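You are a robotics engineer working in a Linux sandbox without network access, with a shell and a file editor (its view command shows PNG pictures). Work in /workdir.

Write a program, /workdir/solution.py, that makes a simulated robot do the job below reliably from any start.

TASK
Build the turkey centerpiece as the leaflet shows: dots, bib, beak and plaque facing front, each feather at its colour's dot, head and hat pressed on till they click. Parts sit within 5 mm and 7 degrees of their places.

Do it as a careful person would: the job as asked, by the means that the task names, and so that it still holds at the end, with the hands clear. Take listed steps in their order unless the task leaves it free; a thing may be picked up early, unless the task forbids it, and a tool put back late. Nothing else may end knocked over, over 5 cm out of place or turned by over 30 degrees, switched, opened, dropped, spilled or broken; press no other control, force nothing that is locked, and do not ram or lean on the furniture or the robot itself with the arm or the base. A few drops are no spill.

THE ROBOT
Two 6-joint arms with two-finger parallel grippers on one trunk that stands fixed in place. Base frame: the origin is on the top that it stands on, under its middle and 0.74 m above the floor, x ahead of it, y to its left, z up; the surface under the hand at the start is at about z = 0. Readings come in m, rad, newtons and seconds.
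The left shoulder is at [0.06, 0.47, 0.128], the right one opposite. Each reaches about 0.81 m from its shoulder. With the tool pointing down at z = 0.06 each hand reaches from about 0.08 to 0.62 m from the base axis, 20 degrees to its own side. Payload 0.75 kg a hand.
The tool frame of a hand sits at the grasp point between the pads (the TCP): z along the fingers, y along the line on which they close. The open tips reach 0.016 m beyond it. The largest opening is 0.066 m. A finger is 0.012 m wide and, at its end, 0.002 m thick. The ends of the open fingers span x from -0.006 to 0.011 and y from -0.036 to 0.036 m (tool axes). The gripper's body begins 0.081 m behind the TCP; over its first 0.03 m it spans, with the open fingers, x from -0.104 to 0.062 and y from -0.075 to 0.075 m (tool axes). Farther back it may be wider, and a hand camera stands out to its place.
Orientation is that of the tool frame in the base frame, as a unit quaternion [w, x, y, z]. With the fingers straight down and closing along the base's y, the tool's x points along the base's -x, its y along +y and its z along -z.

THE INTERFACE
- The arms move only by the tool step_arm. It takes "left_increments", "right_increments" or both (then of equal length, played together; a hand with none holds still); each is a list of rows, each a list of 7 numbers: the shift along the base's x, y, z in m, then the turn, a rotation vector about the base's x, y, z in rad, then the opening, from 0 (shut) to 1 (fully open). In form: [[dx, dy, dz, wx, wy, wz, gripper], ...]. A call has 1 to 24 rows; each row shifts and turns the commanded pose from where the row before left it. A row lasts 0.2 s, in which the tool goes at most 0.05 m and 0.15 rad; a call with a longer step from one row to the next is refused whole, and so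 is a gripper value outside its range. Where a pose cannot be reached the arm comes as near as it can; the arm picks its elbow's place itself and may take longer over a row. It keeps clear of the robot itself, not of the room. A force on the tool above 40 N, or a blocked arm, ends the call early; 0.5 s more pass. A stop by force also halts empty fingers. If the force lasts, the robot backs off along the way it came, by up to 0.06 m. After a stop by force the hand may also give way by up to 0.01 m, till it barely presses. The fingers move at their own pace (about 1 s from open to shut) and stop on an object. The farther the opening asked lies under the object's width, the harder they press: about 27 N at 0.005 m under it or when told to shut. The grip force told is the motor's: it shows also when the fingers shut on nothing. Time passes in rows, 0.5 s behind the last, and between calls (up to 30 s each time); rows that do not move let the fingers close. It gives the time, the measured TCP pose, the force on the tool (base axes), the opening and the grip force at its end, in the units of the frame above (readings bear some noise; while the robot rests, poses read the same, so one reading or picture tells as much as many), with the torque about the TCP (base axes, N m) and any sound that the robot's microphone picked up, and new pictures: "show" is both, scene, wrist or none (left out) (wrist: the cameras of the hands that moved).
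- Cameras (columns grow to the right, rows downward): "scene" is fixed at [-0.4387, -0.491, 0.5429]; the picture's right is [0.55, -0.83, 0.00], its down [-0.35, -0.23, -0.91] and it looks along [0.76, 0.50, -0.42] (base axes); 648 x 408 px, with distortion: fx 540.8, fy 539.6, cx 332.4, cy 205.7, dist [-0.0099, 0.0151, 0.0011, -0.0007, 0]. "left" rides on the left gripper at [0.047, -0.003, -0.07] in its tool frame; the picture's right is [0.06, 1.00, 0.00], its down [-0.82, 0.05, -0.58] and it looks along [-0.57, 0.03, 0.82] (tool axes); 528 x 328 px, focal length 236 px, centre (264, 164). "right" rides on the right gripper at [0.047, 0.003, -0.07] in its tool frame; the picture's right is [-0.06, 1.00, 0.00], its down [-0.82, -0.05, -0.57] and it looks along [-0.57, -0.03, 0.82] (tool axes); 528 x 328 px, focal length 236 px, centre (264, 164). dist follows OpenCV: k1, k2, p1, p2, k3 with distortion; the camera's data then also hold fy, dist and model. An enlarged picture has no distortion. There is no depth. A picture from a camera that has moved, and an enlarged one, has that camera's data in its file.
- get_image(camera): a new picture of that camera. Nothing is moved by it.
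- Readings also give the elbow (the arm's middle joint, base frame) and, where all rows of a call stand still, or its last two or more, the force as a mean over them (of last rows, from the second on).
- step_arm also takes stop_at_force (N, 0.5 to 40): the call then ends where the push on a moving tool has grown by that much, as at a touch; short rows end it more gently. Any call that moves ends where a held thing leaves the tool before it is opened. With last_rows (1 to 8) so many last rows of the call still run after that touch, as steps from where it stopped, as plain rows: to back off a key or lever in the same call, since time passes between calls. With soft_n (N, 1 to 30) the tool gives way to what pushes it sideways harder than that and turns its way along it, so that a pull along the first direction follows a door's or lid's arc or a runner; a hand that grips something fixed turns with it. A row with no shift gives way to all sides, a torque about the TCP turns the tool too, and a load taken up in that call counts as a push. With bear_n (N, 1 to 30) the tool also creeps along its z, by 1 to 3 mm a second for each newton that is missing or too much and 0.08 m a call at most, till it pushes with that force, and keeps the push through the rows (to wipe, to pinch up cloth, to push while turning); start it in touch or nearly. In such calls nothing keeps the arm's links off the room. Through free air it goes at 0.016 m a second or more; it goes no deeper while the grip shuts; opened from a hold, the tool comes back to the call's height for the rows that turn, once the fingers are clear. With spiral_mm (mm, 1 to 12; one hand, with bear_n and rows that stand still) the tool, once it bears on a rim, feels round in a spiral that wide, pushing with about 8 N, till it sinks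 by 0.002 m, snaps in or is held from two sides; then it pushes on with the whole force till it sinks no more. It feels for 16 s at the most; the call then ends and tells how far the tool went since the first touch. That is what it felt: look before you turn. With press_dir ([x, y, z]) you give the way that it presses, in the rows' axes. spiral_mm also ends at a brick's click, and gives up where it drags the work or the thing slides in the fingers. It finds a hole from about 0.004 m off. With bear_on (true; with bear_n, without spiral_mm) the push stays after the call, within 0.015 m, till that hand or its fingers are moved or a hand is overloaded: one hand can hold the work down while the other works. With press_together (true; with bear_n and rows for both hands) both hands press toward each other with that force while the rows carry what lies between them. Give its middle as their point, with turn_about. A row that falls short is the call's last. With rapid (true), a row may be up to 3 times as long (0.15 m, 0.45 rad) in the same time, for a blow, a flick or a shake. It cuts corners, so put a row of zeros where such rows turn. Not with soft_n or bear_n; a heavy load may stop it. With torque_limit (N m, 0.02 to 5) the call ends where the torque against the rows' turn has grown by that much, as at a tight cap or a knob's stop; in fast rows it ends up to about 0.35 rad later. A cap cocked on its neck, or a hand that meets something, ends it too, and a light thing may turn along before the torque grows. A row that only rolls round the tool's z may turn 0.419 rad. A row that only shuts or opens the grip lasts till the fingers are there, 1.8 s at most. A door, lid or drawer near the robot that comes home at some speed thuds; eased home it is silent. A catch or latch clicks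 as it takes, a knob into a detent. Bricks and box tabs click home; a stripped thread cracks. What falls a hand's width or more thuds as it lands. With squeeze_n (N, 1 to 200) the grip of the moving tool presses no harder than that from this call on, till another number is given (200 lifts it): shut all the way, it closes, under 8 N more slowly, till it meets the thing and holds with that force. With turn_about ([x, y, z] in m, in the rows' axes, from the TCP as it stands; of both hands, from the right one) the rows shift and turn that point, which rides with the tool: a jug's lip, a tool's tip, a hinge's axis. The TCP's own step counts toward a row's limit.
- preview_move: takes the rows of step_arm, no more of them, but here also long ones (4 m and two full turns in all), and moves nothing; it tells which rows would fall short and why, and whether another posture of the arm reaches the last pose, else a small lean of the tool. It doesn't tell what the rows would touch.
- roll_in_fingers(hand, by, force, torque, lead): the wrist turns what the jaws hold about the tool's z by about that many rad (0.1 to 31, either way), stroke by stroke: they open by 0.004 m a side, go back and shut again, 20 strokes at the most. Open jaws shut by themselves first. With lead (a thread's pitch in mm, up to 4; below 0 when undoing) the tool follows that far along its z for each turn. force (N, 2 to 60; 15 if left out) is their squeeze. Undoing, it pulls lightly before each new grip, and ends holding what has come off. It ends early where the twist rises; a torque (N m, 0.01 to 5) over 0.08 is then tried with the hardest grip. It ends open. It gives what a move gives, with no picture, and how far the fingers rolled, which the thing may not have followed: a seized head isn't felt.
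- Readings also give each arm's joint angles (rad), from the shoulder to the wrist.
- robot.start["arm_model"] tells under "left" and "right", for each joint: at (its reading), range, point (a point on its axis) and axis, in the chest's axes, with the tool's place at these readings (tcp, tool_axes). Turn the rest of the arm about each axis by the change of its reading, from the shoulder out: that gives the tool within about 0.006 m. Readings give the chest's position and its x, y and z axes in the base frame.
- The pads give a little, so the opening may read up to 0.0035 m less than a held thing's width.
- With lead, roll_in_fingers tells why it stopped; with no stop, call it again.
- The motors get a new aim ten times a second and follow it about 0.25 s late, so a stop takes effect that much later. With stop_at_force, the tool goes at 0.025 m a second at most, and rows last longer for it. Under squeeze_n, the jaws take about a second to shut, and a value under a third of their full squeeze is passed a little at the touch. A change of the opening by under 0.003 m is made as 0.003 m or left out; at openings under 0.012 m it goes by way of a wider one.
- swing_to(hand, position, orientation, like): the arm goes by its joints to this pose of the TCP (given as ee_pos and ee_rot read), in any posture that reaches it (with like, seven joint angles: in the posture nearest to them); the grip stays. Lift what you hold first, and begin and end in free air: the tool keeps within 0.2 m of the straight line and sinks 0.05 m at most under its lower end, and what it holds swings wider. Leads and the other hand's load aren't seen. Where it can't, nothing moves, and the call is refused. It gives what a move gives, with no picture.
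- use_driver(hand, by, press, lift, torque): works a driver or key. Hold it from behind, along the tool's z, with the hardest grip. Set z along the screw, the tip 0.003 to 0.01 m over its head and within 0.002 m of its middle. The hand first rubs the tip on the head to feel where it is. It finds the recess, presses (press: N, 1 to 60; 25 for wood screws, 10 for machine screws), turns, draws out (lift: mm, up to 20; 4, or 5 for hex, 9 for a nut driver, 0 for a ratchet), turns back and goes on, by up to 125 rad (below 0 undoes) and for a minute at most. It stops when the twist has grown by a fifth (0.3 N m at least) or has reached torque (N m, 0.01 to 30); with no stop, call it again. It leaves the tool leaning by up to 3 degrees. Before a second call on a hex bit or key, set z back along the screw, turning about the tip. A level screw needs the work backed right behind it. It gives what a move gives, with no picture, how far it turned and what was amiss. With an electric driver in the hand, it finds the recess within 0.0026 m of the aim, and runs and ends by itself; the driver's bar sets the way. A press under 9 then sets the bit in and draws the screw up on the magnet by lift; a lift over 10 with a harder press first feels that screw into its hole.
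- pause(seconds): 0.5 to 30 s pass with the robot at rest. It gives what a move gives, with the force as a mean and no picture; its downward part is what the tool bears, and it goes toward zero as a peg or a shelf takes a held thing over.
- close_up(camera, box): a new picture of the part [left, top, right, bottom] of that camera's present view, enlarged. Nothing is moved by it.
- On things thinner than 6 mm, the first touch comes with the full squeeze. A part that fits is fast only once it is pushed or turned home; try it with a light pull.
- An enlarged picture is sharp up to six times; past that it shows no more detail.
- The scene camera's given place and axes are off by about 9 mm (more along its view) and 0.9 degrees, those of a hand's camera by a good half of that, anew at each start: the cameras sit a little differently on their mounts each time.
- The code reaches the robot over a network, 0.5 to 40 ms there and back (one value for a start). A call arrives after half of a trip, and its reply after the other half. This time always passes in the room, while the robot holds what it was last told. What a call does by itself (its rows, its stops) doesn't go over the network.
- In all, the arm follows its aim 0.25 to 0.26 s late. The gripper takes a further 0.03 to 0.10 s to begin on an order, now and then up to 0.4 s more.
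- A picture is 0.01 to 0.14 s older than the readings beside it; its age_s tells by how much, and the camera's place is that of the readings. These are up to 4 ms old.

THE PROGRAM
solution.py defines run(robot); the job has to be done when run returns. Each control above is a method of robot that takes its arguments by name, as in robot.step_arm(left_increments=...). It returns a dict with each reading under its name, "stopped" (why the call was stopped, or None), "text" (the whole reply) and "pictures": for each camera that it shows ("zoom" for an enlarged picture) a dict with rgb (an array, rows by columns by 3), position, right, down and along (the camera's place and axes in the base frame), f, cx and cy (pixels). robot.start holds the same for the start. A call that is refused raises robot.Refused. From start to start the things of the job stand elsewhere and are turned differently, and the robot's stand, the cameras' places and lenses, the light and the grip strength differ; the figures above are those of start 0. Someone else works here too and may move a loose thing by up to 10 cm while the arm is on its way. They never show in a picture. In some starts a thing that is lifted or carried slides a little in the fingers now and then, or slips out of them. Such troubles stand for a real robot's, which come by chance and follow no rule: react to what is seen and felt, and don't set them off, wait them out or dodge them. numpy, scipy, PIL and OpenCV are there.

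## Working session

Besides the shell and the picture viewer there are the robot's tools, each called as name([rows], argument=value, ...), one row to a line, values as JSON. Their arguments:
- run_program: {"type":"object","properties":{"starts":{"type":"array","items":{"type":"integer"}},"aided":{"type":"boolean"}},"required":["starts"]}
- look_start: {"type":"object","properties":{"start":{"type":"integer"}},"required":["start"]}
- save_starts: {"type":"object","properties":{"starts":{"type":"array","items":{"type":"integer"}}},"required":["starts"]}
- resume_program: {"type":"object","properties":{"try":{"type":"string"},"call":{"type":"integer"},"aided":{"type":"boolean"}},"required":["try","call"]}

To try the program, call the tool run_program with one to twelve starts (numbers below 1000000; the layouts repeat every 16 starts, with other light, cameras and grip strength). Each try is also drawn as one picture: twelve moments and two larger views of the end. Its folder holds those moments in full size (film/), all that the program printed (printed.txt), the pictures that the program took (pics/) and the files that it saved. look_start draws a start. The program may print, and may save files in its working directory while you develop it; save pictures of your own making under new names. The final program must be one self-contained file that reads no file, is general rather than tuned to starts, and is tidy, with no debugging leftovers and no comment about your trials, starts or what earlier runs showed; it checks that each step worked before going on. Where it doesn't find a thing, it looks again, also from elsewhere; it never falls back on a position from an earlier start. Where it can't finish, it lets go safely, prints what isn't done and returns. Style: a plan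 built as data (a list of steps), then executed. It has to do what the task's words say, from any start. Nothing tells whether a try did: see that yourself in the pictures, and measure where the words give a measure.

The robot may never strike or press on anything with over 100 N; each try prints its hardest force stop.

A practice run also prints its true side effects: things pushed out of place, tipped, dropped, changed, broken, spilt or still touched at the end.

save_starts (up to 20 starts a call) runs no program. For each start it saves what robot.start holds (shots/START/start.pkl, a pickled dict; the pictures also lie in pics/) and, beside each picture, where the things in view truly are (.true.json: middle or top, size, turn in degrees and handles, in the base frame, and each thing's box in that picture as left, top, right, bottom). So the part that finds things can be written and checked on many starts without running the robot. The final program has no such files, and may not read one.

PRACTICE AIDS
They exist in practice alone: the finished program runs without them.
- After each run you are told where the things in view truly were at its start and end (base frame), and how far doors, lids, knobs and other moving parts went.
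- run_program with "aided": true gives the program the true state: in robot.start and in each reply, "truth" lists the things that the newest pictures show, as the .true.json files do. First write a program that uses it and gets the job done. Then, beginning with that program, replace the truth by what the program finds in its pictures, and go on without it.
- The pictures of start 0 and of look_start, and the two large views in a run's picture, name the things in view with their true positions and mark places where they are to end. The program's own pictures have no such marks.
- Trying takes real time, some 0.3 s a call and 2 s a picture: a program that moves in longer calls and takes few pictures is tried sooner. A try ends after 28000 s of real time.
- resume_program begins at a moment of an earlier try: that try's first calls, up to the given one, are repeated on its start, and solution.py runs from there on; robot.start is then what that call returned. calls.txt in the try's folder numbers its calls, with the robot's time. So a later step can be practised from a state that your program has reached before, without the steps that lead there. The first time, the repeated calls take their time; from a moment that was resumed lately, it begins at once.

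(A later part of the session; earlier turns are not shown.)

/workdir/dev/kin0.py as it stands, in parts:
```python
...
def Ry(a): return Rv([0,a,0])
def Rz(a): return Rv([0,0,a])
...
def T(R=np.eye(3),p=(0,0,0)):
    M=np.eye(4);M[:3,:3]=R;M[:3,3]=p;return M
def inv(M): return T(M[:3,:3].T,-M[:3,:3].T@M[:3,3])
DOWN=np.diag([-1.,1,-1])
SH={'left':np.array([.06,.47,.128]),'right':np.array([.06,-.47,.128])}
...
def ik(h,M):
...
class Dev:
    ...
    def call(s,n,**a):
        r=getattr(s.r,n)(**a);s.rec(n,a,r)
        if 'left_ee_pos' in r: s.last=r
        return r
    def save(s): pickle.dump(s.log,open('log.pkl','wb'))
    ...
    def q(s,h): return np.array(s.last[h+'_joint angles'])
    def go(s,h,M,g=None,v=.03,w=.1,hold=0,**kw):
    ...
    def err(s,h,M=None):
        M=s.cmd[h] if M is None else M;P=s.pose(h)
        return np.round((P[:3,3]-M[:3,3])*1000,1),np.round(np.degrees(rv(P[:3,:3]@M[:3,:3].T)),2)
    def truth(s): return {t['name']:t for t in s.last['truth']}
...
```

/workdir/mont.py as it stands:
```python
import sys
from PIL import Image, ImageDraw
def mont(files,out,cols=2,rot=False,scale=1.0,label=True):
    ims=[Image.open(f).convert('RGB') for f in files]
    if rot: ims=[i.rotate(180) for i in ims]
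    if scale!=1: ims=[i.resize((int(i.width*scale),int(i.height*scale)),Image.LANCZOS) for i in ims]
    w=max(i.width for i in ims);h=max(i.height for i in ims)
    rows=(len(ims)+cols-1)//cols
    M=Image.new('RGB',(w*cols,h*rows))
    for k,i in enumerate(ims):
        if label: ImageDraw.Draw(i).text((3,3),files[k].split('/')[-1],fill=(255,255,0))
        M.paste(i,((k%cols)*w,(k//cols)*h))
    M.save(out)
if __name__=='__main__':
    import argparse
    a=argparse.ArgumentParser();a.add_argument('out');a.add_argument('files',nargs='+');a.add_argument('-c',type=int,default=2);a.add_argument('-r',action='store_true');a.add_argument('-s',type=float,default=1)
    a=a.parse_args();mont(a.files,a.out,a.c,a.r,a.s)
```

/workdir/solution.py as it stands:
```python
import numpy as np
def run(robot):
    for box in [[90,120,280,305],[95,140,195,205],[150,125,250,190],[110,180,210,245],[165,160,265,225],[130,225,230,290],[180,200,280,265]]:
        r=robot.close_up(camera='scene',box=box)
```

```bash
cd /workdir; cat > dev/e1.py <<'E'
def run(robot):
    np.set_printoptions(precision=3,suppress=True,linewidth=200)
    D=Dev(robot);tr=D.truth();P=np.array(tr['turkey plinth']['centre'])
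    def aim(h,yaw,tilt,dist,roll=0):
        az=np.arctan2(P[1]-SH[h][1],P[0]-SH[h][0])
        R=Rz(az+np.radians(yaw))@Ry(-np.radians(tilt))@DOWN@Rz(np.radians(roll))
        ax=R@np.array([-np.sin(.3),0,np.cos(.3)])
        cam=P-ax*dist
        return T(R,cam-R@[.047,0,-.07])
    park={'left':T(Rz(0)@DOWN,[.33,.47,.27]),'right':T(Rz(0)@DOWN,[.33,-.47,.25])}
    for h in SH:
        D.go(h,T(D.cmd[h][:3,:3],[*D.cmd[h][:2,3],.26]));D.go(h,park[h]);print(h,D.err(h))
    h='right'
    for i in range(3):
        D.go(h,D.cmd[h]);print('null',D.err(h),D.last[h+'_ft_force'],D.last['t'])
    for ax in range(3):
        for d in [.001,.001,.001,.002,.002,.005,-.001,-.001,-.002,-.002,-.003,-.003,.02,-.02]:
            M=D.cmd[h].copy();M[ax,3]+=d;D.go(h,M);print(ax,d,D.err(h),D.last[h+'_ee_pos'],D.last[h+'_ft_force'])
    for h in ['right','left']:
        for yaw,tilt,dist,roll in [(0,0,.3,0),(0,0,.24,0),(0,20,.3,0),(0,40,.3,0),(0,40,.24,0),(40,30,.28,0),(-40,30,.28,0),(0,0,.27,60),(0,0,.27,120),(0,0,.27,170),(0,20,.27,90),(0,0,.27,0),(0,0,.27,-60),(0,0,.27,-120),(0,20,.27,-90),(0,0,.3,0)]:
            M=aim(h,yaw,tilt,dist,roll)
            if not ik(h,M): print('no ik');continue
            D.go(h,M,hold=1);print(h,yaw,tilt,dist,roll,D.err(h),D.q(h),D.last[h+'_ft_force'])
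            D.call('get_image',camera=h)
        D.go(h,park[h])
    D.save()
E
cat dev/kin0.py dev/e1.py > solution.py
```

```text
(no output)
```

run_program(starts=[10], aided=true)

```text
start 10: the program ran to its end; ended at 118 s after 107 calls; force stops 0; side effects: none; picture: runs/004_start10/film.png
truly, at the start (base frame, m): turkey plinth middle [0.299, -0.017, 0.016], turned 54.0 degrees; tail fan middle [0.505, -0.274, 0.041], turned -109.0 degrees; purple feather middle [0.271, 0.317, 0.066], turned -64.0 degrees; red feather middle [0.203, 0.25, 0.066], turned -64.0 degrees; orange feather middle [0.149, 0.361, 0.066], turned -64.0 degrees; yellow feather middle [0.298, 0.261, 0.066], turned -64.0 degrees; green feather middle [0.231, 0.194, 0.066], turned -64.0 degrees; pink feather middle [0.176, 0.305, 0.066], turned -64.0 degrees; turkey body middle [0.078, -0.308, 0.045], turned 72.0 degrees; thanks plaque middle [0.298, -0.366, 0.018], turned -82.0 degrees; turkey head middle [0.372, -0.34, 0.021], turned -174.0 degrees; pilgrim hat middle [0.346, -0.526, 0.014], turned -58.0 degrees; feather holder middle [0.23, 0.297, 0.013], turned -64.0 degrees; turkey leaflet middle [0.567, 0.354, 0.133], turned -87.0 degrees
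truly, at the end (base frame, m): turkey plinth middle [0.299, -0.017, 0.016], turned 54.0 degrees; tail fan middle [0.505, -0.274, 0.041], turned -109.0 degrees; purple feather middle [0.271, 0.317, 0.066], turned -64.0 degrees; red feather middle [0.203, 0.25, 0.066], turned -64.0 degrees; orange feather middle [0.149, 0.361, 0.066], turned -64.0 degrees; yellow feather middle [0.298, 0.261, 0.066], turned -64.0 degrees; green feather middle [0.231, 0.194, 0.066], turned -64.0 degrees; teal feather middle [0.243, 0.373, 0.066], turned -64.0 degrees; pink feather middle [0.176, 0.305, 0.066], turned -64.0 degrees; turkey body middle [0.078, -0.308, 0.045], turned 72.0 degrees; thanks plaque middle [0.298, -0.366, 0.018], turned -82.0 degrees; turkey head middle [0.372, -0.34, 0.021], turned -174.0 degrees; pilgrim hat middle [0.346, -0.526, 0.014], turned -58.0 degrees; turkey leaflet middle [0.567, 0.354, 0.133], turned -87.0 degrees; feather holder middle [0.23, 0.297, 0.013], turned -64.0 degrees; yellow tempera bottle middle [0.735, -0.5, 0.071], turned 0.0 degrees
right 0 0 0.27 -60 (array([-2.6, -2.9, -2.6]), array([-0.72,  1.31,  0.17])) [ 1.025  0.518  0.     0.913  0.012  1.733 -1.11 ] [-6.5, -10.6, -4.9]
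right 0 0 0.27 -120 (array([ 2. , -3.7, -1.8]), array([-1.75,  1.57, -0.47])) [ 1.023  0.777  0.     0.45   0.007  1.955 -2.149] [-7.0, -12.2, -5.6]
right 0 20 0.27 -90 (array([-1.5, -0.9, -6.6]), array([-1.71,  1.75,  1.14])) [ 0.993  0.106  0.     1.609  0.051  1.122 -1.695] [4.8, 7.7, 0.6]
right 0 0 0.3 0 (array([ 0.8, -4.4, -0.7]), array([-0.41,  0.69,  0.08])) [ 1.077  0.41   0.     0.986  0.007  1.759 -0.009] [-5.3, -10.2, -5.1]
left 0 0 0.3 0 (array([  1.5,   2.9, -17.3]), array([-0.27,  1.52,  0.52])) [ 1.1    0.546  0.     0.819  0.026  1.785 -0.002] [-6.3, 12.6, -5.9]
left 0 0 0.24 0 (array([  2.8,   0.8, -11.4]), array([-0.86,  1.21,  0.68])) [ 1.1    0.604  0.     0.894  0.026  1.642 -0.003] [0.9, -1.9, 4.4]
left 0 20 0.3 0 (array([  2.2,   2.6, -19.8]), array([0.07, 1.54, 0.24])) [ 1.094  0.024  0.     1.721  0.031  1.063 -0.023] [4.0, -7.5, 1.7]
left 0 40 0.3 0 (array([  0.6,   2.3, -17.4]), array([-0.02,  1.25, -1.03])) [ 1.086 -0.267  0.     2.328  0.113  0.394 -0.129] [3.3, -5.4, -0.8]
left 0 40 0.24 0 (array([ -1.6,   7.6, -17.3]), array([ 0.1 ,  1.39, -0.72])) [ 1.091 -0.059  0.     2.238  0.138  0.281 -0.148] [-4.1, 5.5, 0.4]
left 40 30 0.28 0 (array([ -1. ,   7.1, -17. ]), array([-0.25,  0.05, -0.6 ])) [ 1.497  0.14   0.     1.742 -0.529  1.051  1.29 ] [0.1, 8.5, -2.7]
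left -40 30 0.28 0 (array([ -5.5,   2.1, -18.7]), array([ 0.69,  2.42, -0.7 ])) [ 0.728  0.176  0.     1.698  0.539  1.112 -1.29 ] [-6.4, 4.7, -2.2]
left 0 0 0.27 60 (array([  1.1,   2.1, -20. ]), array([1.37, 2.55, 0.48])) [ 1.047  0.717  0.     0.625  0.026  1.843 -1.101] [-3.9, 7.3, -1.7]
no ik
no ik
left 0 20 0.27 90 (array([ -2.7,  -1.5, -24. ]), array([ 2.69,  2.4 , -0.26])) [ 1.037  0.23   0.     1.494  0.044  1.131 -1.665] [4.6, -8.6, 2.3]
left 0 0 0.27 0 (array([  0.7,   4.1, -17.3]), array([-0.04,  1.24,  0.1 ])) [ 1.101  0.562  0.     0.888  0.023  1.702 -0.009] [-6.3, 12.3, -4.5]
left 0 0 0.27 -60 (array([  1.4,   3.7, -17.7]), array([ 0.11, -0.23,  0.19])) [ 1.164  0.651  0.     0.733 -0.003  1.758  1.101] [-3.3, 11.3, -4.1]
no ik
left 0 20 0.27 -90 (array([  0.3,   2. , -22.6]), array([ 1.02, -0.75,  0.33])) [ 1.201  0.195  0.     1.552 -0.056  1.059  1.677] [4.5, -8.6, 1.3]
left 0 0 0.3 0 (array([ -2.6,   1.4, -16.2]), array([-0.05,  1.65,  0.1 ])) [1.108 0.55  0.    0.81  0.026 1.794 0.002] [-6.9, 13.0, -6.9]
```

```bash
cd /workdir; head -62 runs/004_start10/printed.txt | sed 's/array//g'; P=runs/004_start10/pics; ls $P | tr '\n' ' '; python3 mont.py pics/m1.png -c 3 -s 0.8 $(ls $P/*right.png | sed -n 2,13p)
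```

```text
left (([  0.8,  -3.7, -14.9]), ([-1.15, -0.11, -0.11]))
right (([ 0. , -1.4, -0.8]), ([ 0.23,  0.34, -0.23]))
null (([ 0.2, -1.3, -0.9]), ([0.23, 0.34, 0.  ])) [5.4, 0.9, 2.9] 8.4
null (([ 0.1, -1.4, -1. ]), ([0.23, 0.34, 0.  ])) [4.8, 0.8, 2.5] 9.1
null (([ 0.1, -1.4, -1.1]), ([0.23, 0.34, 0.  ])) [5.5, 1.0, 3.4] 9.8
0 0.001 (([-1. , -1.4, -1.1]), ([0.23, 0.34, 0.  ])) [0.33, -0.4714, 0.2489] [1.8, 0.2, 0.9]
0 0.001 (([-2. , -1.4, -1.1]), ([0.23, 0.34, 0.  ])) [0.33, -0.4714, 0.2489] [-0.5, -0.1, -0.7]
0 0.001 (([-2.9, -1.4, -1. ]), ([0.23, 0.34, 0.  ])) [0.3301, -0.4714, 0.249] [-1.8, -0.4, -1.3]
0 0.002 (([-3.7, -1.4, -1.3]), ([0.34, 0.34, 0.  ])) [0.3313, -0.4714, 0.2487] [-4.8, -0.4, -4.2]
0 0.002 (([-4.3, -1.4, -1.7]), ([0.34, 0.46, 0.  ])) [0.3327, -0.4714, 0.2483] [-4.7, -0.7, -3.3]
0 0.005 (([-4.4, -1.4, -0.9]), ([0.34, 0.34, 0.  ])) [0.3376, -0.4714, 0.2491] [-5.6, -0.1, -3.8]
0 -0.001 (([-3. , -1.4, -0.9]), ([0.34, 0.34, 0.  ])) [0.338, -0.4714, 0.2491] [-3.1, -0.3, -3.1]
0 -0.001 (([-2. , -1.4, -0.8]), ([0.34, 0.34, 0.  ])) [0.338, -0.4714, 0.2492] [-2.5, 0.1, -2.1]
0 -0.002 (([-0.1, -1.4, -0.8]), ([0.34, 0.34, 0.  ])) [0.3379, -0.4714, 0.2492] [1.7, 1.2, 1.0]
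0 -0.002 (([ 1.1, -1.3,  0.3]), ([0.34, 0.23, 0.  ])) [0.3371, -0.4713, 0.2503] [6.1, -0.1, 2.9]
0 -0.003 (([ 1.4, -1.3,  0.2]), ([0.34, 0.23, 0.  ])) [0.3344, -0.4713, 0.2502] [5.2, -0.6, 1.9]
0 -0.003 (([ 0.5, -1.5,  0.4]), ([0.34, 0.23, 0.  ])) [0.3305, -0.4715, 0.2504] [5.8, -0.9, 3.0]
0 0.02 (([-5.3, -1.5,  0. ]), ([0.34, 0.46, 0.  ])) [0.3447, -0.4715, 0.25] [-4.9, 0.6, -3.6]
0 -0.02 (([ 1.5, -1.5,  1.9]), ([0.34, 0.23, 0.  ])) [0.3315, -0.4715, 0.2519] [5.3, 0.1, 2.7]
1 0.001 (([ 0.5, -2.3,  1.9]), ([ 0.34,  0.23, -0.11])) [0.3305, -0.4713, 0.2519] [5.7, -1.5, 1.4]
1 0.001 (([ 0.5, -2.6,  2. ]), ([ 0.34,  0.23, -0.23])) [0.3305, -0.4706, 0.252] [6.3, -1.0, 3.0]
1 0.001 (([ 0.1, -2.3,  2. ]), ([ 0.34,  0.23, -0.23])) [0.3301, -0.4693, 0.252] [4.5, -1.4, 1.3]
1 0.002 (([ 0.3, -2.5,  2.1]), ([ 0.34,  0.23, -0.23])) [0.3303, -0.4675, 0.2521] [1.8, -1.3, 1.1]
1 0.002 (([ 0.3, -3. ,  1.9]), ([ 0.34,  0.23, -0.23])) [0.3303, -0.466, 0.2519] [5.5, -1.5, 3.2]
1 0.005 (([ 0. , -3. ,  1.5]), ([ 0.34,  0.23, -0.23])) [0.33, -0.461, 0.2515] [4.0, -1.1, 1.4]
1 -0.001 (([-0.1, -1.7,  1.4]), ([ 0.34,  0.23, -0.23])) [0.3299, -0.4607, 0.2514] [3.0, -1.3, 1.7]
1 -0.001 (([-0.1, -0.7,  1.4]), ([ 0.34,  0.34, -0.23])) [0.3299, -0.4607, 0.2514] [3.8, 0.9, 2.7]
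1 -0.002 (([-0.2,  1.3,  1.4]), ([ 0.34,  0.34, -0.11])) [0.3298, -0.4607, 0.2514] [3.4, 1.5, 0.9]
1 -0.002 (([-0.2,  1.3,  1.6]), ([0.23, 0.34, 0.  ])) [0.3298, -0.4627, 0.2516] [2.9, 1.8, 0.6]
1 -0.003 (([0.1, 0.3, 1.2]), ([0.23, 0.23, 0.  ])) [0.3301, -0.4667, 0.2512] [4.6, 2.1, 2.9]
1 -0.003 (([0.2, 0.9, 0.6]), ([0.23, 0.23, 0.  ])) [0.3302, -0.4691, 0.2506] [4.8, 1.8, 2.7]
1 0.02 (([-1.3, -1.9,  0.8]), ([ 0.23,  0.34, -0.11])) [0.3287, -0.4519, 0.2508] [1.6, -0.2, 0.4]
1 -0.02 (([-0.4,  0.9,  0.6]), ([ 0.34,  0.34, -0.23])) [0.3296, -0.4691, 0.2506] [3.7, 0.9, 2.1]
2 0.001 (([-1.3,  0.9, -0.2]), ([ 0.34,  0.57, -0.11])) [0.3287, -0.4691, 0.2508] [1.8, 1.8, -1.8]
2 0.001 (([-1.3,  0.7, -1.1]), ([0.34, 0.57, 0.  ])) [0.3287, -0.4693, 0.2509] [-0.4, 1.3, -1.4]
2 0.001 (([-1.6,  0.7, -2.2]), ([0.34, 0.69, 0.  ])) [0.3284, -0.4693, 0.2508] [-1.7, 1.0, -3.3]
2 0.002 (([-2.2, -0.3, -2.3]), ([0.34, 0.8 , 0.  ])) [0.3278, -0.4703, 0.2527] [-1.8, 1.8, -3.5]
2 0.002 (([-1.9, -0.3, -1.2]), ([0.34, 0.57, 0.  ])) [0.3281, -0.4703, 0.2558] [-3.4, 0.6, -4.9]
2 0.005 (([-2.1, -0.3, -2.3]), ([0.34, 0.57, 0.  ])) [0.3279, -0.4703, 0.2597] [-3.6, -0.2, -3.6]
2 -0.001 (([-2.1, -0.3, -1.1]), ([0.34, 0.57, 0.  ])) [0.3279, -0.4703, 0.2599] [-3.3, -0.3, -3.9]
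2 -0.001 (([-1.2, -0.1,  0.2]), ([0.34, 0.34, 0.  ])) [0.3288, -0.4701, 0.2602] [-0.1, 0.4, 0.4]
2 -0.002 (([-0.5,  0.1,  1.4]), ([0.34, 0.11, 0.  ])) [0.3295, -0.4699, 0.2594] [4.3, 1.4, 4.6]
2 -0.002 (([ 0.2, -0.5,  1.2]), ([0.34, 0.  , 0.11])) [0.3302, -0.4705, 0.2572] [3.6, 0.8, 4.5]
2 -0.003 (([ 0. , -0.7,  1.4]), ([0.34, 0.11, 0.11])) [0.33, -0.4707, 0.2544] [4.4, 0.2, 3.6]
2 -0.003 (([-0.1, -0.9,  0.3]), ([0.34, 0.23, 0.11])) [0.3299, -0.4709, 0.2503] [4.6, -0.2, 3.3]
2 0.02 (([-3.2, -0.9, -2.5]), ([0.34, 0.57, 0.11])) [0.3268, -0.4709, 0.2675] [-2.8, -0.5, -3.9]
2 -0.02 (([-0.7, -0.8,  0.3]), ([0.34, 0.46, 0.11])) [0.3293, -0.4708, 0.2503] [5.4, 1.0, 3.1]
right 0 0 0.3 0 (([ 1.9, -4.8, -2. ]), ([-0.26,  0.65, -0.69])) [1.073 0.407 0.    0.995 0.007 1.749 0.002] [-5.0, -9.6, -4.5]
right 0 0 0.24 0 (([ 2.2, -4. ,  1.9]), ([ 0.43,  0.39, -0.75])) [1.073 0.456 0.    1.096 0.009 1.588 0.002] [1.4, 0.7, 2.7]
right 0 20 0.3 0 (([ 1.5, -1.4, -5.5]), ([-0.53,  1.02, -0.2 ])) [ 1.073 -0.075  0.     1.791  0.016  1.096 -0.01 ] [2.8, 7.3, 2.1]
right 0 40 0.3 0 (([-1.3, -2.4, -0.7]), ([-0.17,  0.65,  0.34])) [ 1.075 -0.408  0.     2.384  0.04   0.476 -0.044] [2.0, 3.9, 1.0]
right 0 40 0.24 0 (([-2.6, -5.7, -2.9]), ([-0.43,  0.66,  0.24])) [ 1.077 -0.182  0.     2.314  0.045  0.323 -0.049] [-3.2, -5.3, 0.0]
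right 40 30 0.28 0 (([-3.6, -2.8,  0. ]), ([-0.25,  1.74,  0.39])) [ 0.665  0.066  0.     1.78   0.534  1.138 -1.306] [-5.6, -3.4, -1.5]
right -40 30 0.28 0 (([ 0.1, -6.6, -3.4]), ([-0.56, -0.14,  0.47])) [ 1.497  0.049  0.     1.813 -0.527  1.096  1.3  ] [0.2, -6.9, -1.6]
right 0 0 0.27 60 (([-2.3, -2.6, -4.7]), ([-0.45, -0.24,  0.57])) [ 1.147  0.504  0.     0.942 -0.007  1.702  1.098] [-5.9, -11.1, -4.3]
right 0 0 0.27 120 (([-1.7, -1.3, -4.4]), ([-1.86, -0.28,  0.69])) [ 1.147  0.74   0.     0.525 -0.017  1.902  2.138] [-5.9, -14.0, -5.5]
no ik
right 0 20 0.27 90 (([ 2.2, -2.3, -6.8]), ([-1.7 , -0.04, -0.97])) [ 1.171  0.098  0.     1.627 -0.051  1.098  1.686] [3.1, 8.5, 1.1]
right 0 0 0.27 0 (([-0.4, -4.2, -1.8]), ([-0.22,  0.81, -0.18])) [ 1.077  0.428  0.     1.058  0.01   1.667 -0.003] [-4.9, -8.6, -3.5]
right 0 0 0.27 -60 (([-2.6, -2.9, -2.6]), ([-0.72,  1.31,  0.17])) [ 1.025  0.518  0.     0.913  0.012  1.733 -1.11 ] [-6.5, -10.6, -4.9]
right 0 0 0.27 -120 (([ 2. , -3.7, -1.8]), ([-1.75,  1.57, -0.47])) [ 1.023  0.777  0.     0.45   0.007  1.955 -2.149] [-7.0, -12.2, -5.6]
right 0 20 0.27 -90 (([-1.5, -0.9, -6.6]), ([-1.71,  1.75,  1.14])) [ 0.993  0.106  0.     1.609  0.051  1.122 -1.695] [4.8, 7.7, 0.6]
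000_left.json 000_left.png 000_right.json 000_right.png 000_scene.json 000_scene.png 058_right.json 058_right.png 061_right.json 061_right.png 063_right.json 063_right.png 065_right.json 065_right.png 067_right.json 067_right.png 070_right.json 070_right.png 072_right.json 072_right.png 075_right.json 075_right.png 077_right.json 077_right.png 080_right.json 080_right.png 082_right.json 082_right.png 085_right.json 085_right.png 087_right.json 087_right.png 090_right.json 090_right.png 092_right.json 092_right.png 096_left.json 096_left.png 099_left.json 099_left.png 101_left.json 101_left.png 103_left.json 103_left.png 105_left.json 105_left.png 108_left.json 108_left.png 110_left.json 110_left.png 113_left.json 113_left.png 115_left.json 115_left.png 118_left.json 118_left.png 120_left.json 120_left.png 122_left.json 122_left.png 125_left.json 125_left.png 
```

View /workdir/pics/m1.png

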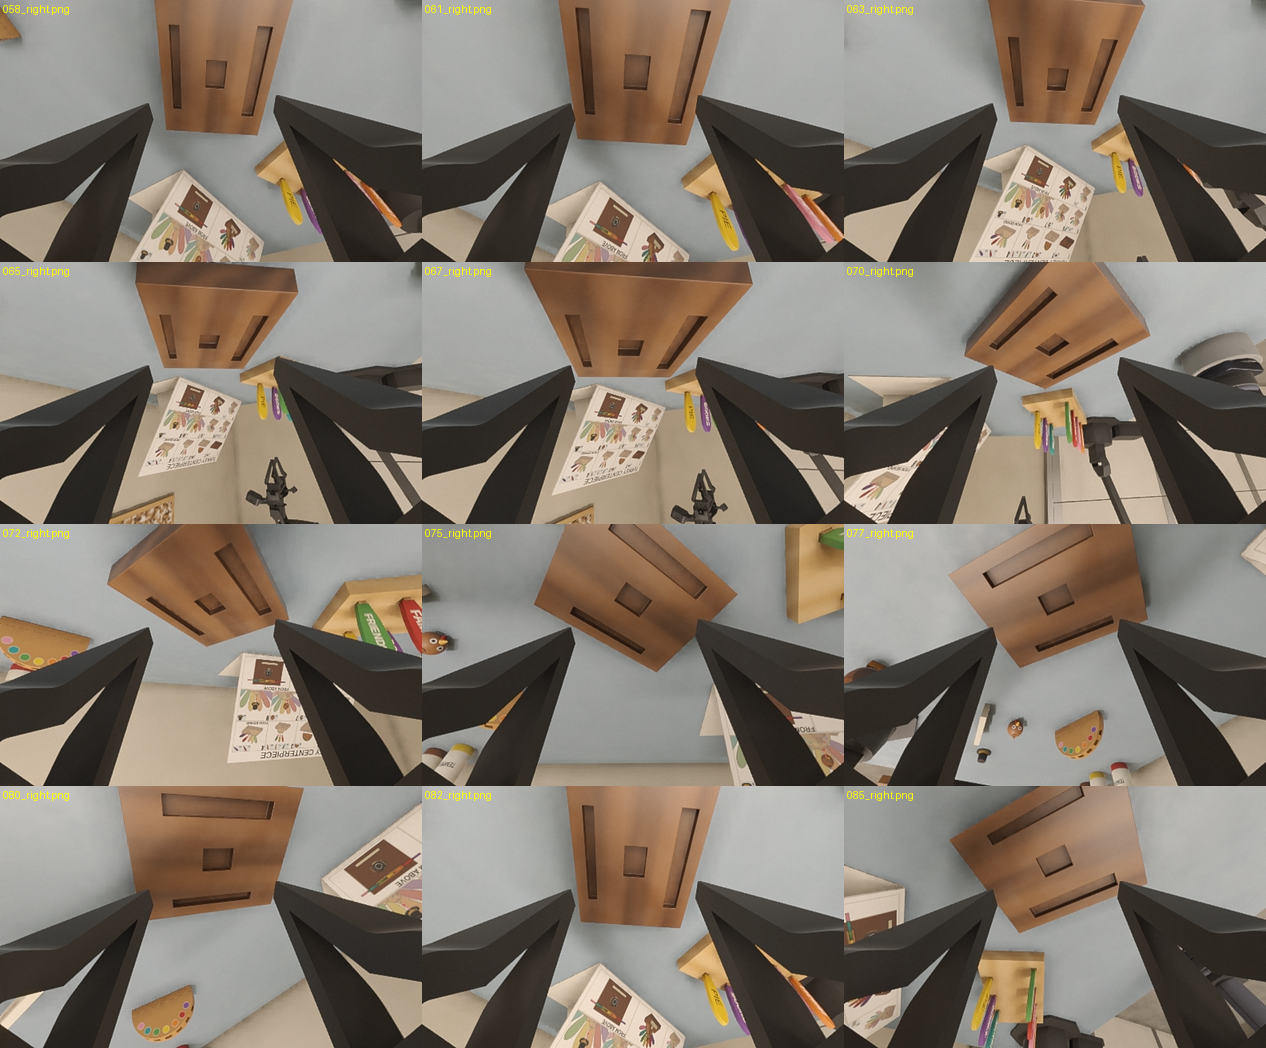

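```bash
cd /workdir; cat > dev/ld.py <<'E'
import json,glob,pickle,numpy as np,cv2,sys
from PIL import Image
sys.path.insert(0,'/workdir/dev')
from kin0 import *
np.set_printoptions(precision=4,suppress=True,linewidth=200)
def pic(f):
    d=json.load(open(f[:-4]+'.json'));d['rgb']=np.array(Image.open(f).convert('RGB'))
    for k in('position','right','down','along'): d[k]=np.array(d[k])
    return d
def camT(p):
    R=np.c_[p['right'],p['down'],p['along']];u,s,v=np.linalg.svd(R);return T(u@v,p['position'])
def proj(p,C,X):
    Y=(X-C[:3,3])@C[:3,:3];return np.c_[p['f']*Y[:,0]/Y[:,2]+p['cx']-.5,p['f']*Y[:,1]/Y[:,2]+p['cy']-.5]
E
cat > dev/a1.py <<'E'
from ld import *
run='runs/004_start10'
P=T(Rz(np.radians(54)),[.299,-.017,0])
def rect(x0,x1,y0,y1,z): return np.array([[x0,y0,z],[x1,y0,z],[x1,y1,z],[x0,y1,z]])
out=[]
for f in sorted(glob.glob(run+'/pics/*_*t.png'))[2::3][:9]:
    p=pic(f);C=camT(p);im=cv2.resize(p['rgb'],None,fx=1,fy=1)
    for r in [rect(-.105,.105,-.082,.082,.032),rect(-.07,.07,.047,.069,.032),rect(-.02,.02,-.015,.015,.032)]:
        uv=proj(p,inv(P)@C,r);cv2.polylines(im,[np.round(uv*16).astype(np.int32)],True,(0,255,0),1,cv2.LINE_AA,4)
    out.append(im)
Image.fromarray(np.vstack([np.hstack(out[i:i+3]) for i in(0,3,6)])).resize((1267,787)).save('pics/m1.png')
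E
cd /workdir; PYTHONPATH=dev python3 dev/a1.py
```

```text
Traceback (most recent call last):
  File "/workdir/dev/a1.py", line 1, in <module>
    from ld import *
  File "/workdir/dev/ld.py", line 1, in <module>
    import json,glob,pickle,numpy as np,cv2,sys
ModuleNotFoundError: No module named 'cv2'
```

View /workdir/pics/m1.png

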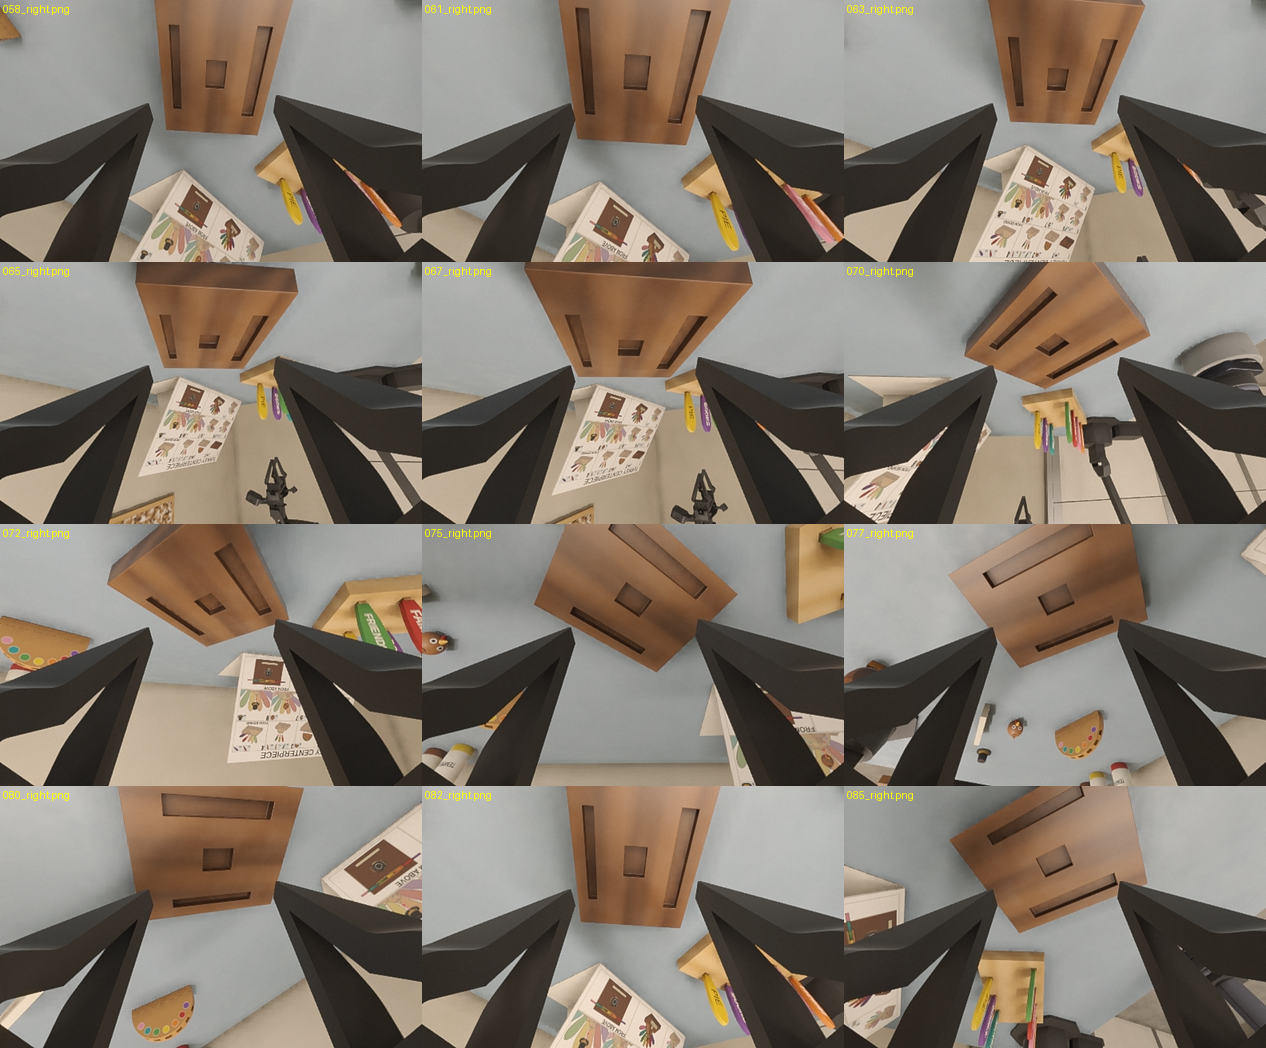

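```bash
cd /workdir; echo $PYTHONPATH; python3 dev/a1.py
```

```text
(no output)
```

View /workdir/pics/m1.png

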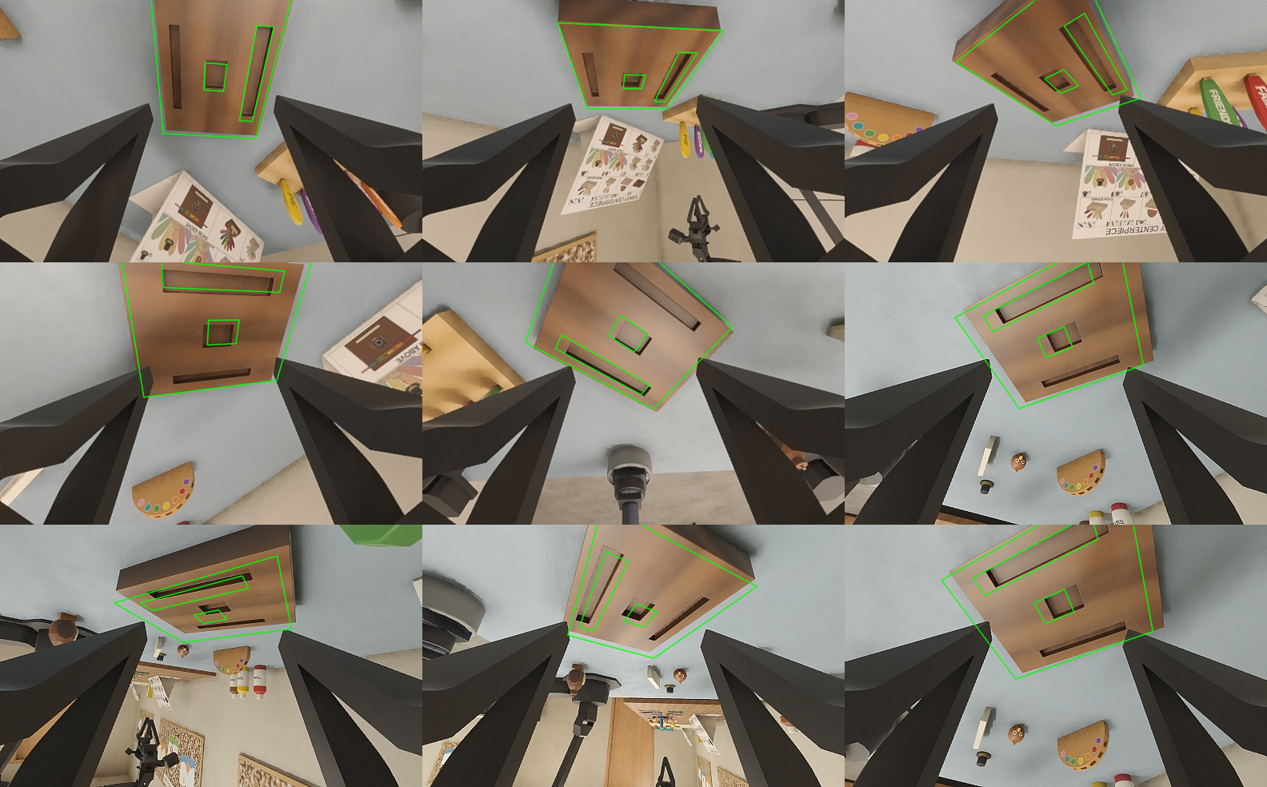

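```bash
cd /workdir; cat > dev/e2.py <<'E'
def run(robot):
    np.set_printoptions(precision=3,suppress=True,linewidth=200)
    D=Dev(robot);tr=D.truth()
    def aim(h,P,yaw,tilt,dist,roll=0):
        az=np.arctan2(P[1]-SH[h][1],P[0]-SH[h][0])
        R=Rz(az+np.radians(yaw))@Ry(-np.radians(tilt))@DOWN@Rz(np.radians(roll))
        ax=R@np.array([-np.sin(.28),0,np.cos(.28)])
        return T(R,P-ax*dist-R@[.047,0,-.07])
    park={'left':T(Rz(0)@DOWN,[.33,.47,.3]),'right':T(Rz(0)@DOWN,[.33,-.47,.25])}
    for h in SH:
        D.go(h,T(D.cmd[h][:3,:3],[*D.cmd[h][:2,3],.28]));D.go(h,park[h])
    def shots(h,name,views,size,dz=0):
        P=np.array(tr[name]['centre'])+[0,0,dz]
        for v in views:
            M=aim(h,P,*v);s=ik(h,M)
            if not s or abs(s[0][6])>2.9 or s[0][5]>2.1 or s[0][5]<.25: print('no ik',name,v);continue
            up=M.copy();up[2,3]=max(M[2,3],.2)
            c=D.cmd[h].copy();c[2,3]=max(c[2,3],.2)
            D.go(h,c);D.go(h,up);D.go(h,M,hold=1)
            p=D.call('get_image',camera=h)['pictures'][h]
            Y=np.c_[p['right'],p['down'],p['along']].T@(P-p['position']);u=264+235.5*Y[0]/Y[2];w=164+235.5*Y[1]/Y[2];r=235.5*size/Y[2]
            D.call('close_up',camera=h,box=[int(max(0,u-r)),int(max(0,w-r)),int(u+r),int(w+r)])
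            print(name,v,len(D.log)-1)
        c=D.cmd[h].copy();c[2,3]=max(c[2,3],.22);D.go(h,c)
    V=[(0,0,.25),(0,35,.27),(-60,35,.27),(60,35,.27),(0,0,.25,130),(0,0,.25,-130)]
    shots('right','tail fan',V+[(-100,30,.27)],.075)
    shots('right','turkey head',V[:4],.04)
    shots('right','pilgrim hat',V[:3],.04)
    shots('right','thanks plaque',[(0,0,.22),(-60,25,.25),(0,0,.22,-100),(0,0,.22,100),(110,25,.25)],.07)
    shots('right','turkey body',[(0,25,.25),(0,55,.27),(-50,50,.27),(50,50,.27),(0,25,.25,130)],.06)
    shots('right','turkey plinth',[(0,20,.25),(0,20,.25,90),(0,20,.25,-90),(40,40,.25)],.08)
    D.go('right',park['right'])
    shots('left','feather holder',[(0,0,.33),(0,30,.36),(60,35,.36),(-60,35,.36),(0,0,.33,150),(0,0,.33,-90)],.11,.04)
    D.go('left',park['left'])
    for h in SH:
        D.go(h,T(Rz(0)@Ry(.35)@DOWN,[.25,-.25 if h=='right' else .25,.25]))
        for g in [1,.75,.5,.3,.12,0]:
            D.go(h,D.cmd[h],g=g,hold=3);D.call('get_image',camera=h);D.call('close_up',camera=h,box=[154,70,374,207]);print(h,g,D.last[h+'_opening'],len(D.log)-1)
    D.save()
E
cat dev/kin0.py dev/e2.py > solution.py
```

```text
(no output)
```

run_program(starts=[0], aided=true)

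```text
start 0: the program crashed; ended at 68 s after 67 calls; force stops 0; side effects: none; picture: runs/005_start0/film.png
truly, at the start (base frame, m): turkey plinth middle [0.206, 0.073, 0.016], turned 35.0 degrees; tail fan middle [0.428, -0.274, 0.041], turned -85.0 degrees; purple feather middle [0.451, 0.388, 0.066], turned -106.0 degrees; red feather middle [0.356, 0.384, 0.066], turned -106.0 degrees; orange feather middle [0.391, 0.503, 0.066], turned -106.0 degrees; yellow feather middle [0.434, 0.329, 0.066], turned -106.0 degrees; green feather middle [0.339, 0.324, 0.066], turned -106.0 degrees; teal feather middle [0.469, 0.448, 0.066], turned -106.0 degrees; pink feather middle [0.373, 0.443, 0.066], turned -106.0 degrees; turkey body middle [0.488, -0.025, 0.045], turned -89.0 degrees; thanks plaque middle [0.203, -0.305, 0.018], turned 108.0 degrees; turkey head middle [0.321, -0.241, 0.021], turned -143.0 degrees; pilgrim hat middle [0.455, -0.403, 0.014], turned 169.0 degrees; feather holder middle [0.408, 0.401, 0.013], turned -106.0 degrees; turkey leaflet middle [0.682, 0.276, 0.133], turned -99.0 degrees
truly, at the end (base frame, m): turkey plinth middle [0.206, 0.073, 0.016], turned 35.0 degrees; tail fan middle [0.428, -0.274, 0.041], turned -85.0 degrees; purple feather middle [0.451, 0.388, 0.066], turned -106.0 degrees; red feather middle [0.356, 0.384, 0.066], turned -106.0 degrees; orange feather middle [0.391, 0.503, 0.066], turned -106.0 degrees; yellow feather middle [0.434, 0.329, 0.066], turned -106.0 degrees; green feather middle [0.339, 0.324, 0.066], turned -106.0 degrees; teal feather middle [0.469, 0.448, 0.066], turned -106.0 degrees; pink feather middle [0.373, 0.443, 0.066], turned -106.0 degrees; turkey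 body middle [0.488, -0.025, 0.045], turned -89.0 degrees; thanks plaque middle [0.203, -0.305, 0.018], turned 108.0 degrees; turkey head middle [0.321, -0.241, 0.021], turned -143.0 degrees; feather holder middle [0.408, 0.401, 0.013], turned -106.0 degrees; yellow tempera bottle middle [0.735, -0.4, 0.071], turned 0.0 degrees; red tempera bottle middle [0.755, -0.31, 0.071], turned 0.0 degrees; brown tempera bottle middle [0.755, -0.49, 0.071], turned 0.0 degrees
tail fan (0, 0, 0.25) 9
tail fan (0, 35, 0.27) 14
tail fan (-60, 35, 0.27) 19
tail fan (60, 35, 0.27) 24
tail fan (0, 0, 0.25, 130) 30
tail fan (0, 0, 0.25, -130) 35
tail fan (-100, 30, 0.27) 40
turkey head (0, 0, 0.25) 46
turkey head (0, 35, 0.27) 51
turkey head (-60, 35, 0.27) 56
turkey head (60, 35, 0.27) 61
Traceback (most recent call last):
  File "solution.py", line 94, in run
    shots('right','pilgrim hat',V[:3],.04)
    ~~~~~^^^^^^^^^^^^^^^^^^^^^^^^^^^^^^^^^
  File "solution.py", line 88, in shots
    D.call('close_up',camera=h,box=[int(max(0,u-r)),int(max(0,w-r)),int(u+r),int(w+r)])
    ~~~~~~^^^^^^^^^^^^^^^^^^^^^^^^^^^^^^^^^^^^^^^^^^^^^^^^^^^^^^^^^^^^^^^^^^^^^^^^^^^^^
  File "solution.py", line 43, in call
    r=getattr(s.r,n)(**a);s.rec(n,a,r)
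Refused: -37 is not a number from 0 to 328
```

```bash
cd /workdir; tail -8 runs/005_start0/calls.txt | cut -c1-200; ls runs/005_start0/pics | tail -5; cat runs/005_start0/pics/06[06]_right.json; P=runs/005_start0/pics; python3 mont.py pics/m1.png -r -c 3 -s 0.8 $P/*zoom.png $P/066_right.png
```

```text
59 61.7 s step_arm
60 61.8 s get_image
61 61.8 s close_up
62 62.7 s step_arm
63 63.4 s step_arm
64 67.0 s step_arm
65 68.0 s step_arm
66 68.0 s get_image
070_right.png
071_zoom.json
071_zoom.png
077_right.json
077_right.pngcat: 'runs/005_start0/pics/06[06]_right.json': No such file or directory
Traceback (most recent call last):
  File "/workdir/mont.py", line 17, in <module>
    a=a.parse_args();mont(a.files,a.out,a.c,a.r,a.s)
                     ~~~~^^^^^^^^^^^^^^^^^^^^^^^^^^^
  File "/workdir/mont.py", line 4, in mont
    ims=[Image.open(f).convert('RGB') for f in files]
         ~~~~~~~~~~^^^
FileNotFoundError: [Errno 2] No such file or directory: 'runs/005_start0/pics/066_right.png'
```

View /workdir/pics/m1.png

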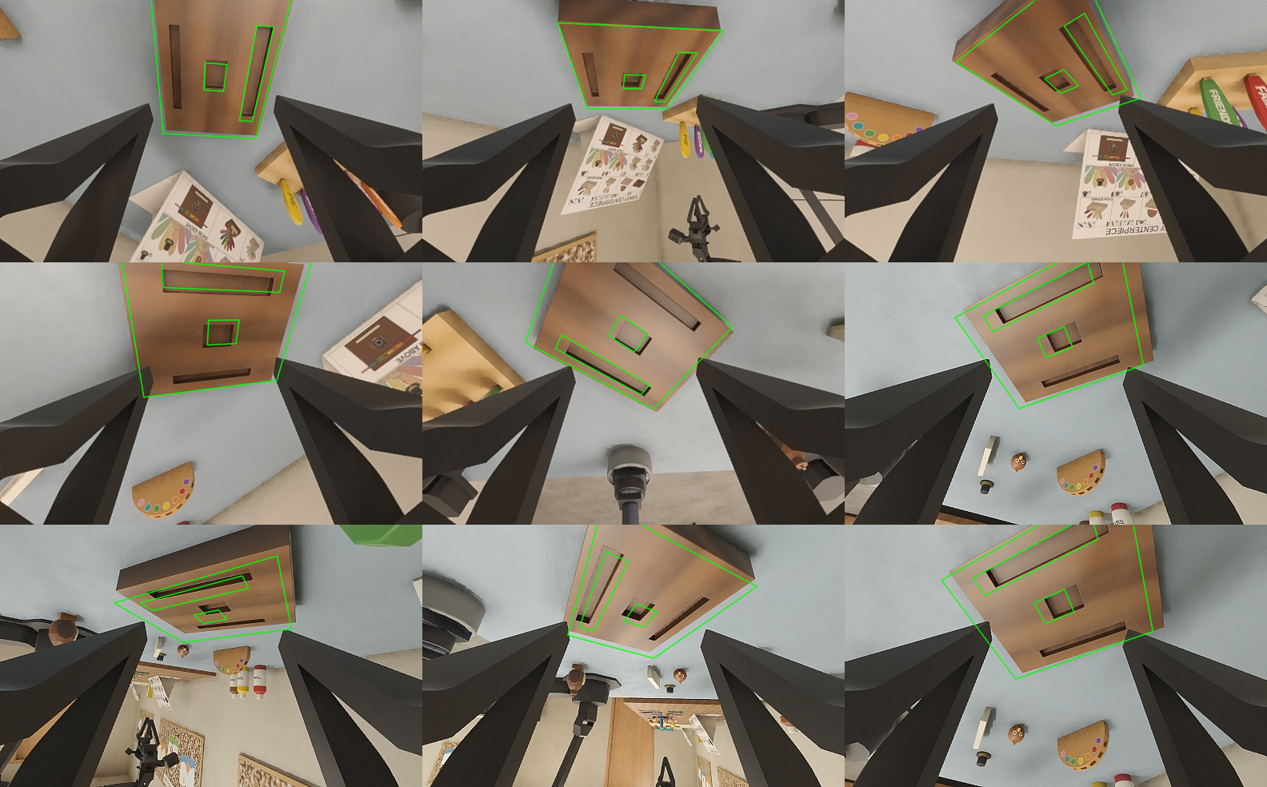

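```bash
cd /workdir; P=runs/005_start0/pics; for f in $P/*right.json; do python3 -c "
import json;d=json.load(open('$f'));print('$f'[-14:],d['position'],d['along'],d['right'])"; done;  python3 mont.py pics/m1.png -r -c 3 -s 0.8 $P/*zoom.png $P/077_right.png
```

```text
000_right.json [0.3002, -0.0508, 0.2877] [0.5626, -0.0452, -0.8255] [0.0497, 0.9985, -0.0208]
009_right.json [0.3615, -0.3107, 0.2619] [0.5115, 0.2494, -0.8223] [-0.4064, 0.9134, 0.0243]
015_right.json [0.2383, -0.3768, 0.1917] [0.8384, 0.4303, -0.3346] [-0.4394, 0.8967, 0.0523]
021_right.json [0.2481, -0.1648, 0.1949] [0.791, -0.5146, -0.3308] [0.5571, 0.8294, 0.042]
027_right.json [0.4182, -0.4865, 0.1919] [0.0417, 0.942, -0.3328] [-0.9959, 0.0661, 0.0621]
034_right.json [0.4916, -0.3192, 0.2405] [-0.781, 0.0501, -0.6225] [0.1102, -0.9701, -0.2163]
040_right.json [0.4305, -0.4056, 0.2406] [0.1637, 0.7424, -0.6496] [-0.9802, 0.0477, -0.1924]
046_right.json [0.4375, -0.1736, 0.2146] [-0.6184, -0.611, -0.4943] [0.5542, -0.785, 0.2771]
052_right.json [0.4375, -0.1727, 0.2217] [-0.6183, -0.6104, -0.4952] [0.5526, -0.7856, 0.2784]
058_right.json [0.3253, -0.2695, 0.2287] [-0.2842, -0.3183, -0.9045] [0.4454, -0.8791, 0.1695]
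064_right.json [0.3106, -0.1724, 0.2279] [-0.4141, 0.0762, -0.907] [-0.5319, -0.829, 0.1732]
070_right.json [0.3745, -0.2319, 0.2275] [-0.2312, -0.3573, -0.9049] [0.564, -0.8071, 0.1746]
077_right.json [0.4952, -0.2889, 0.2279] [-0.7874, -0.0103, -0.6164] [-0.4339, -0.701, 0.566]
```

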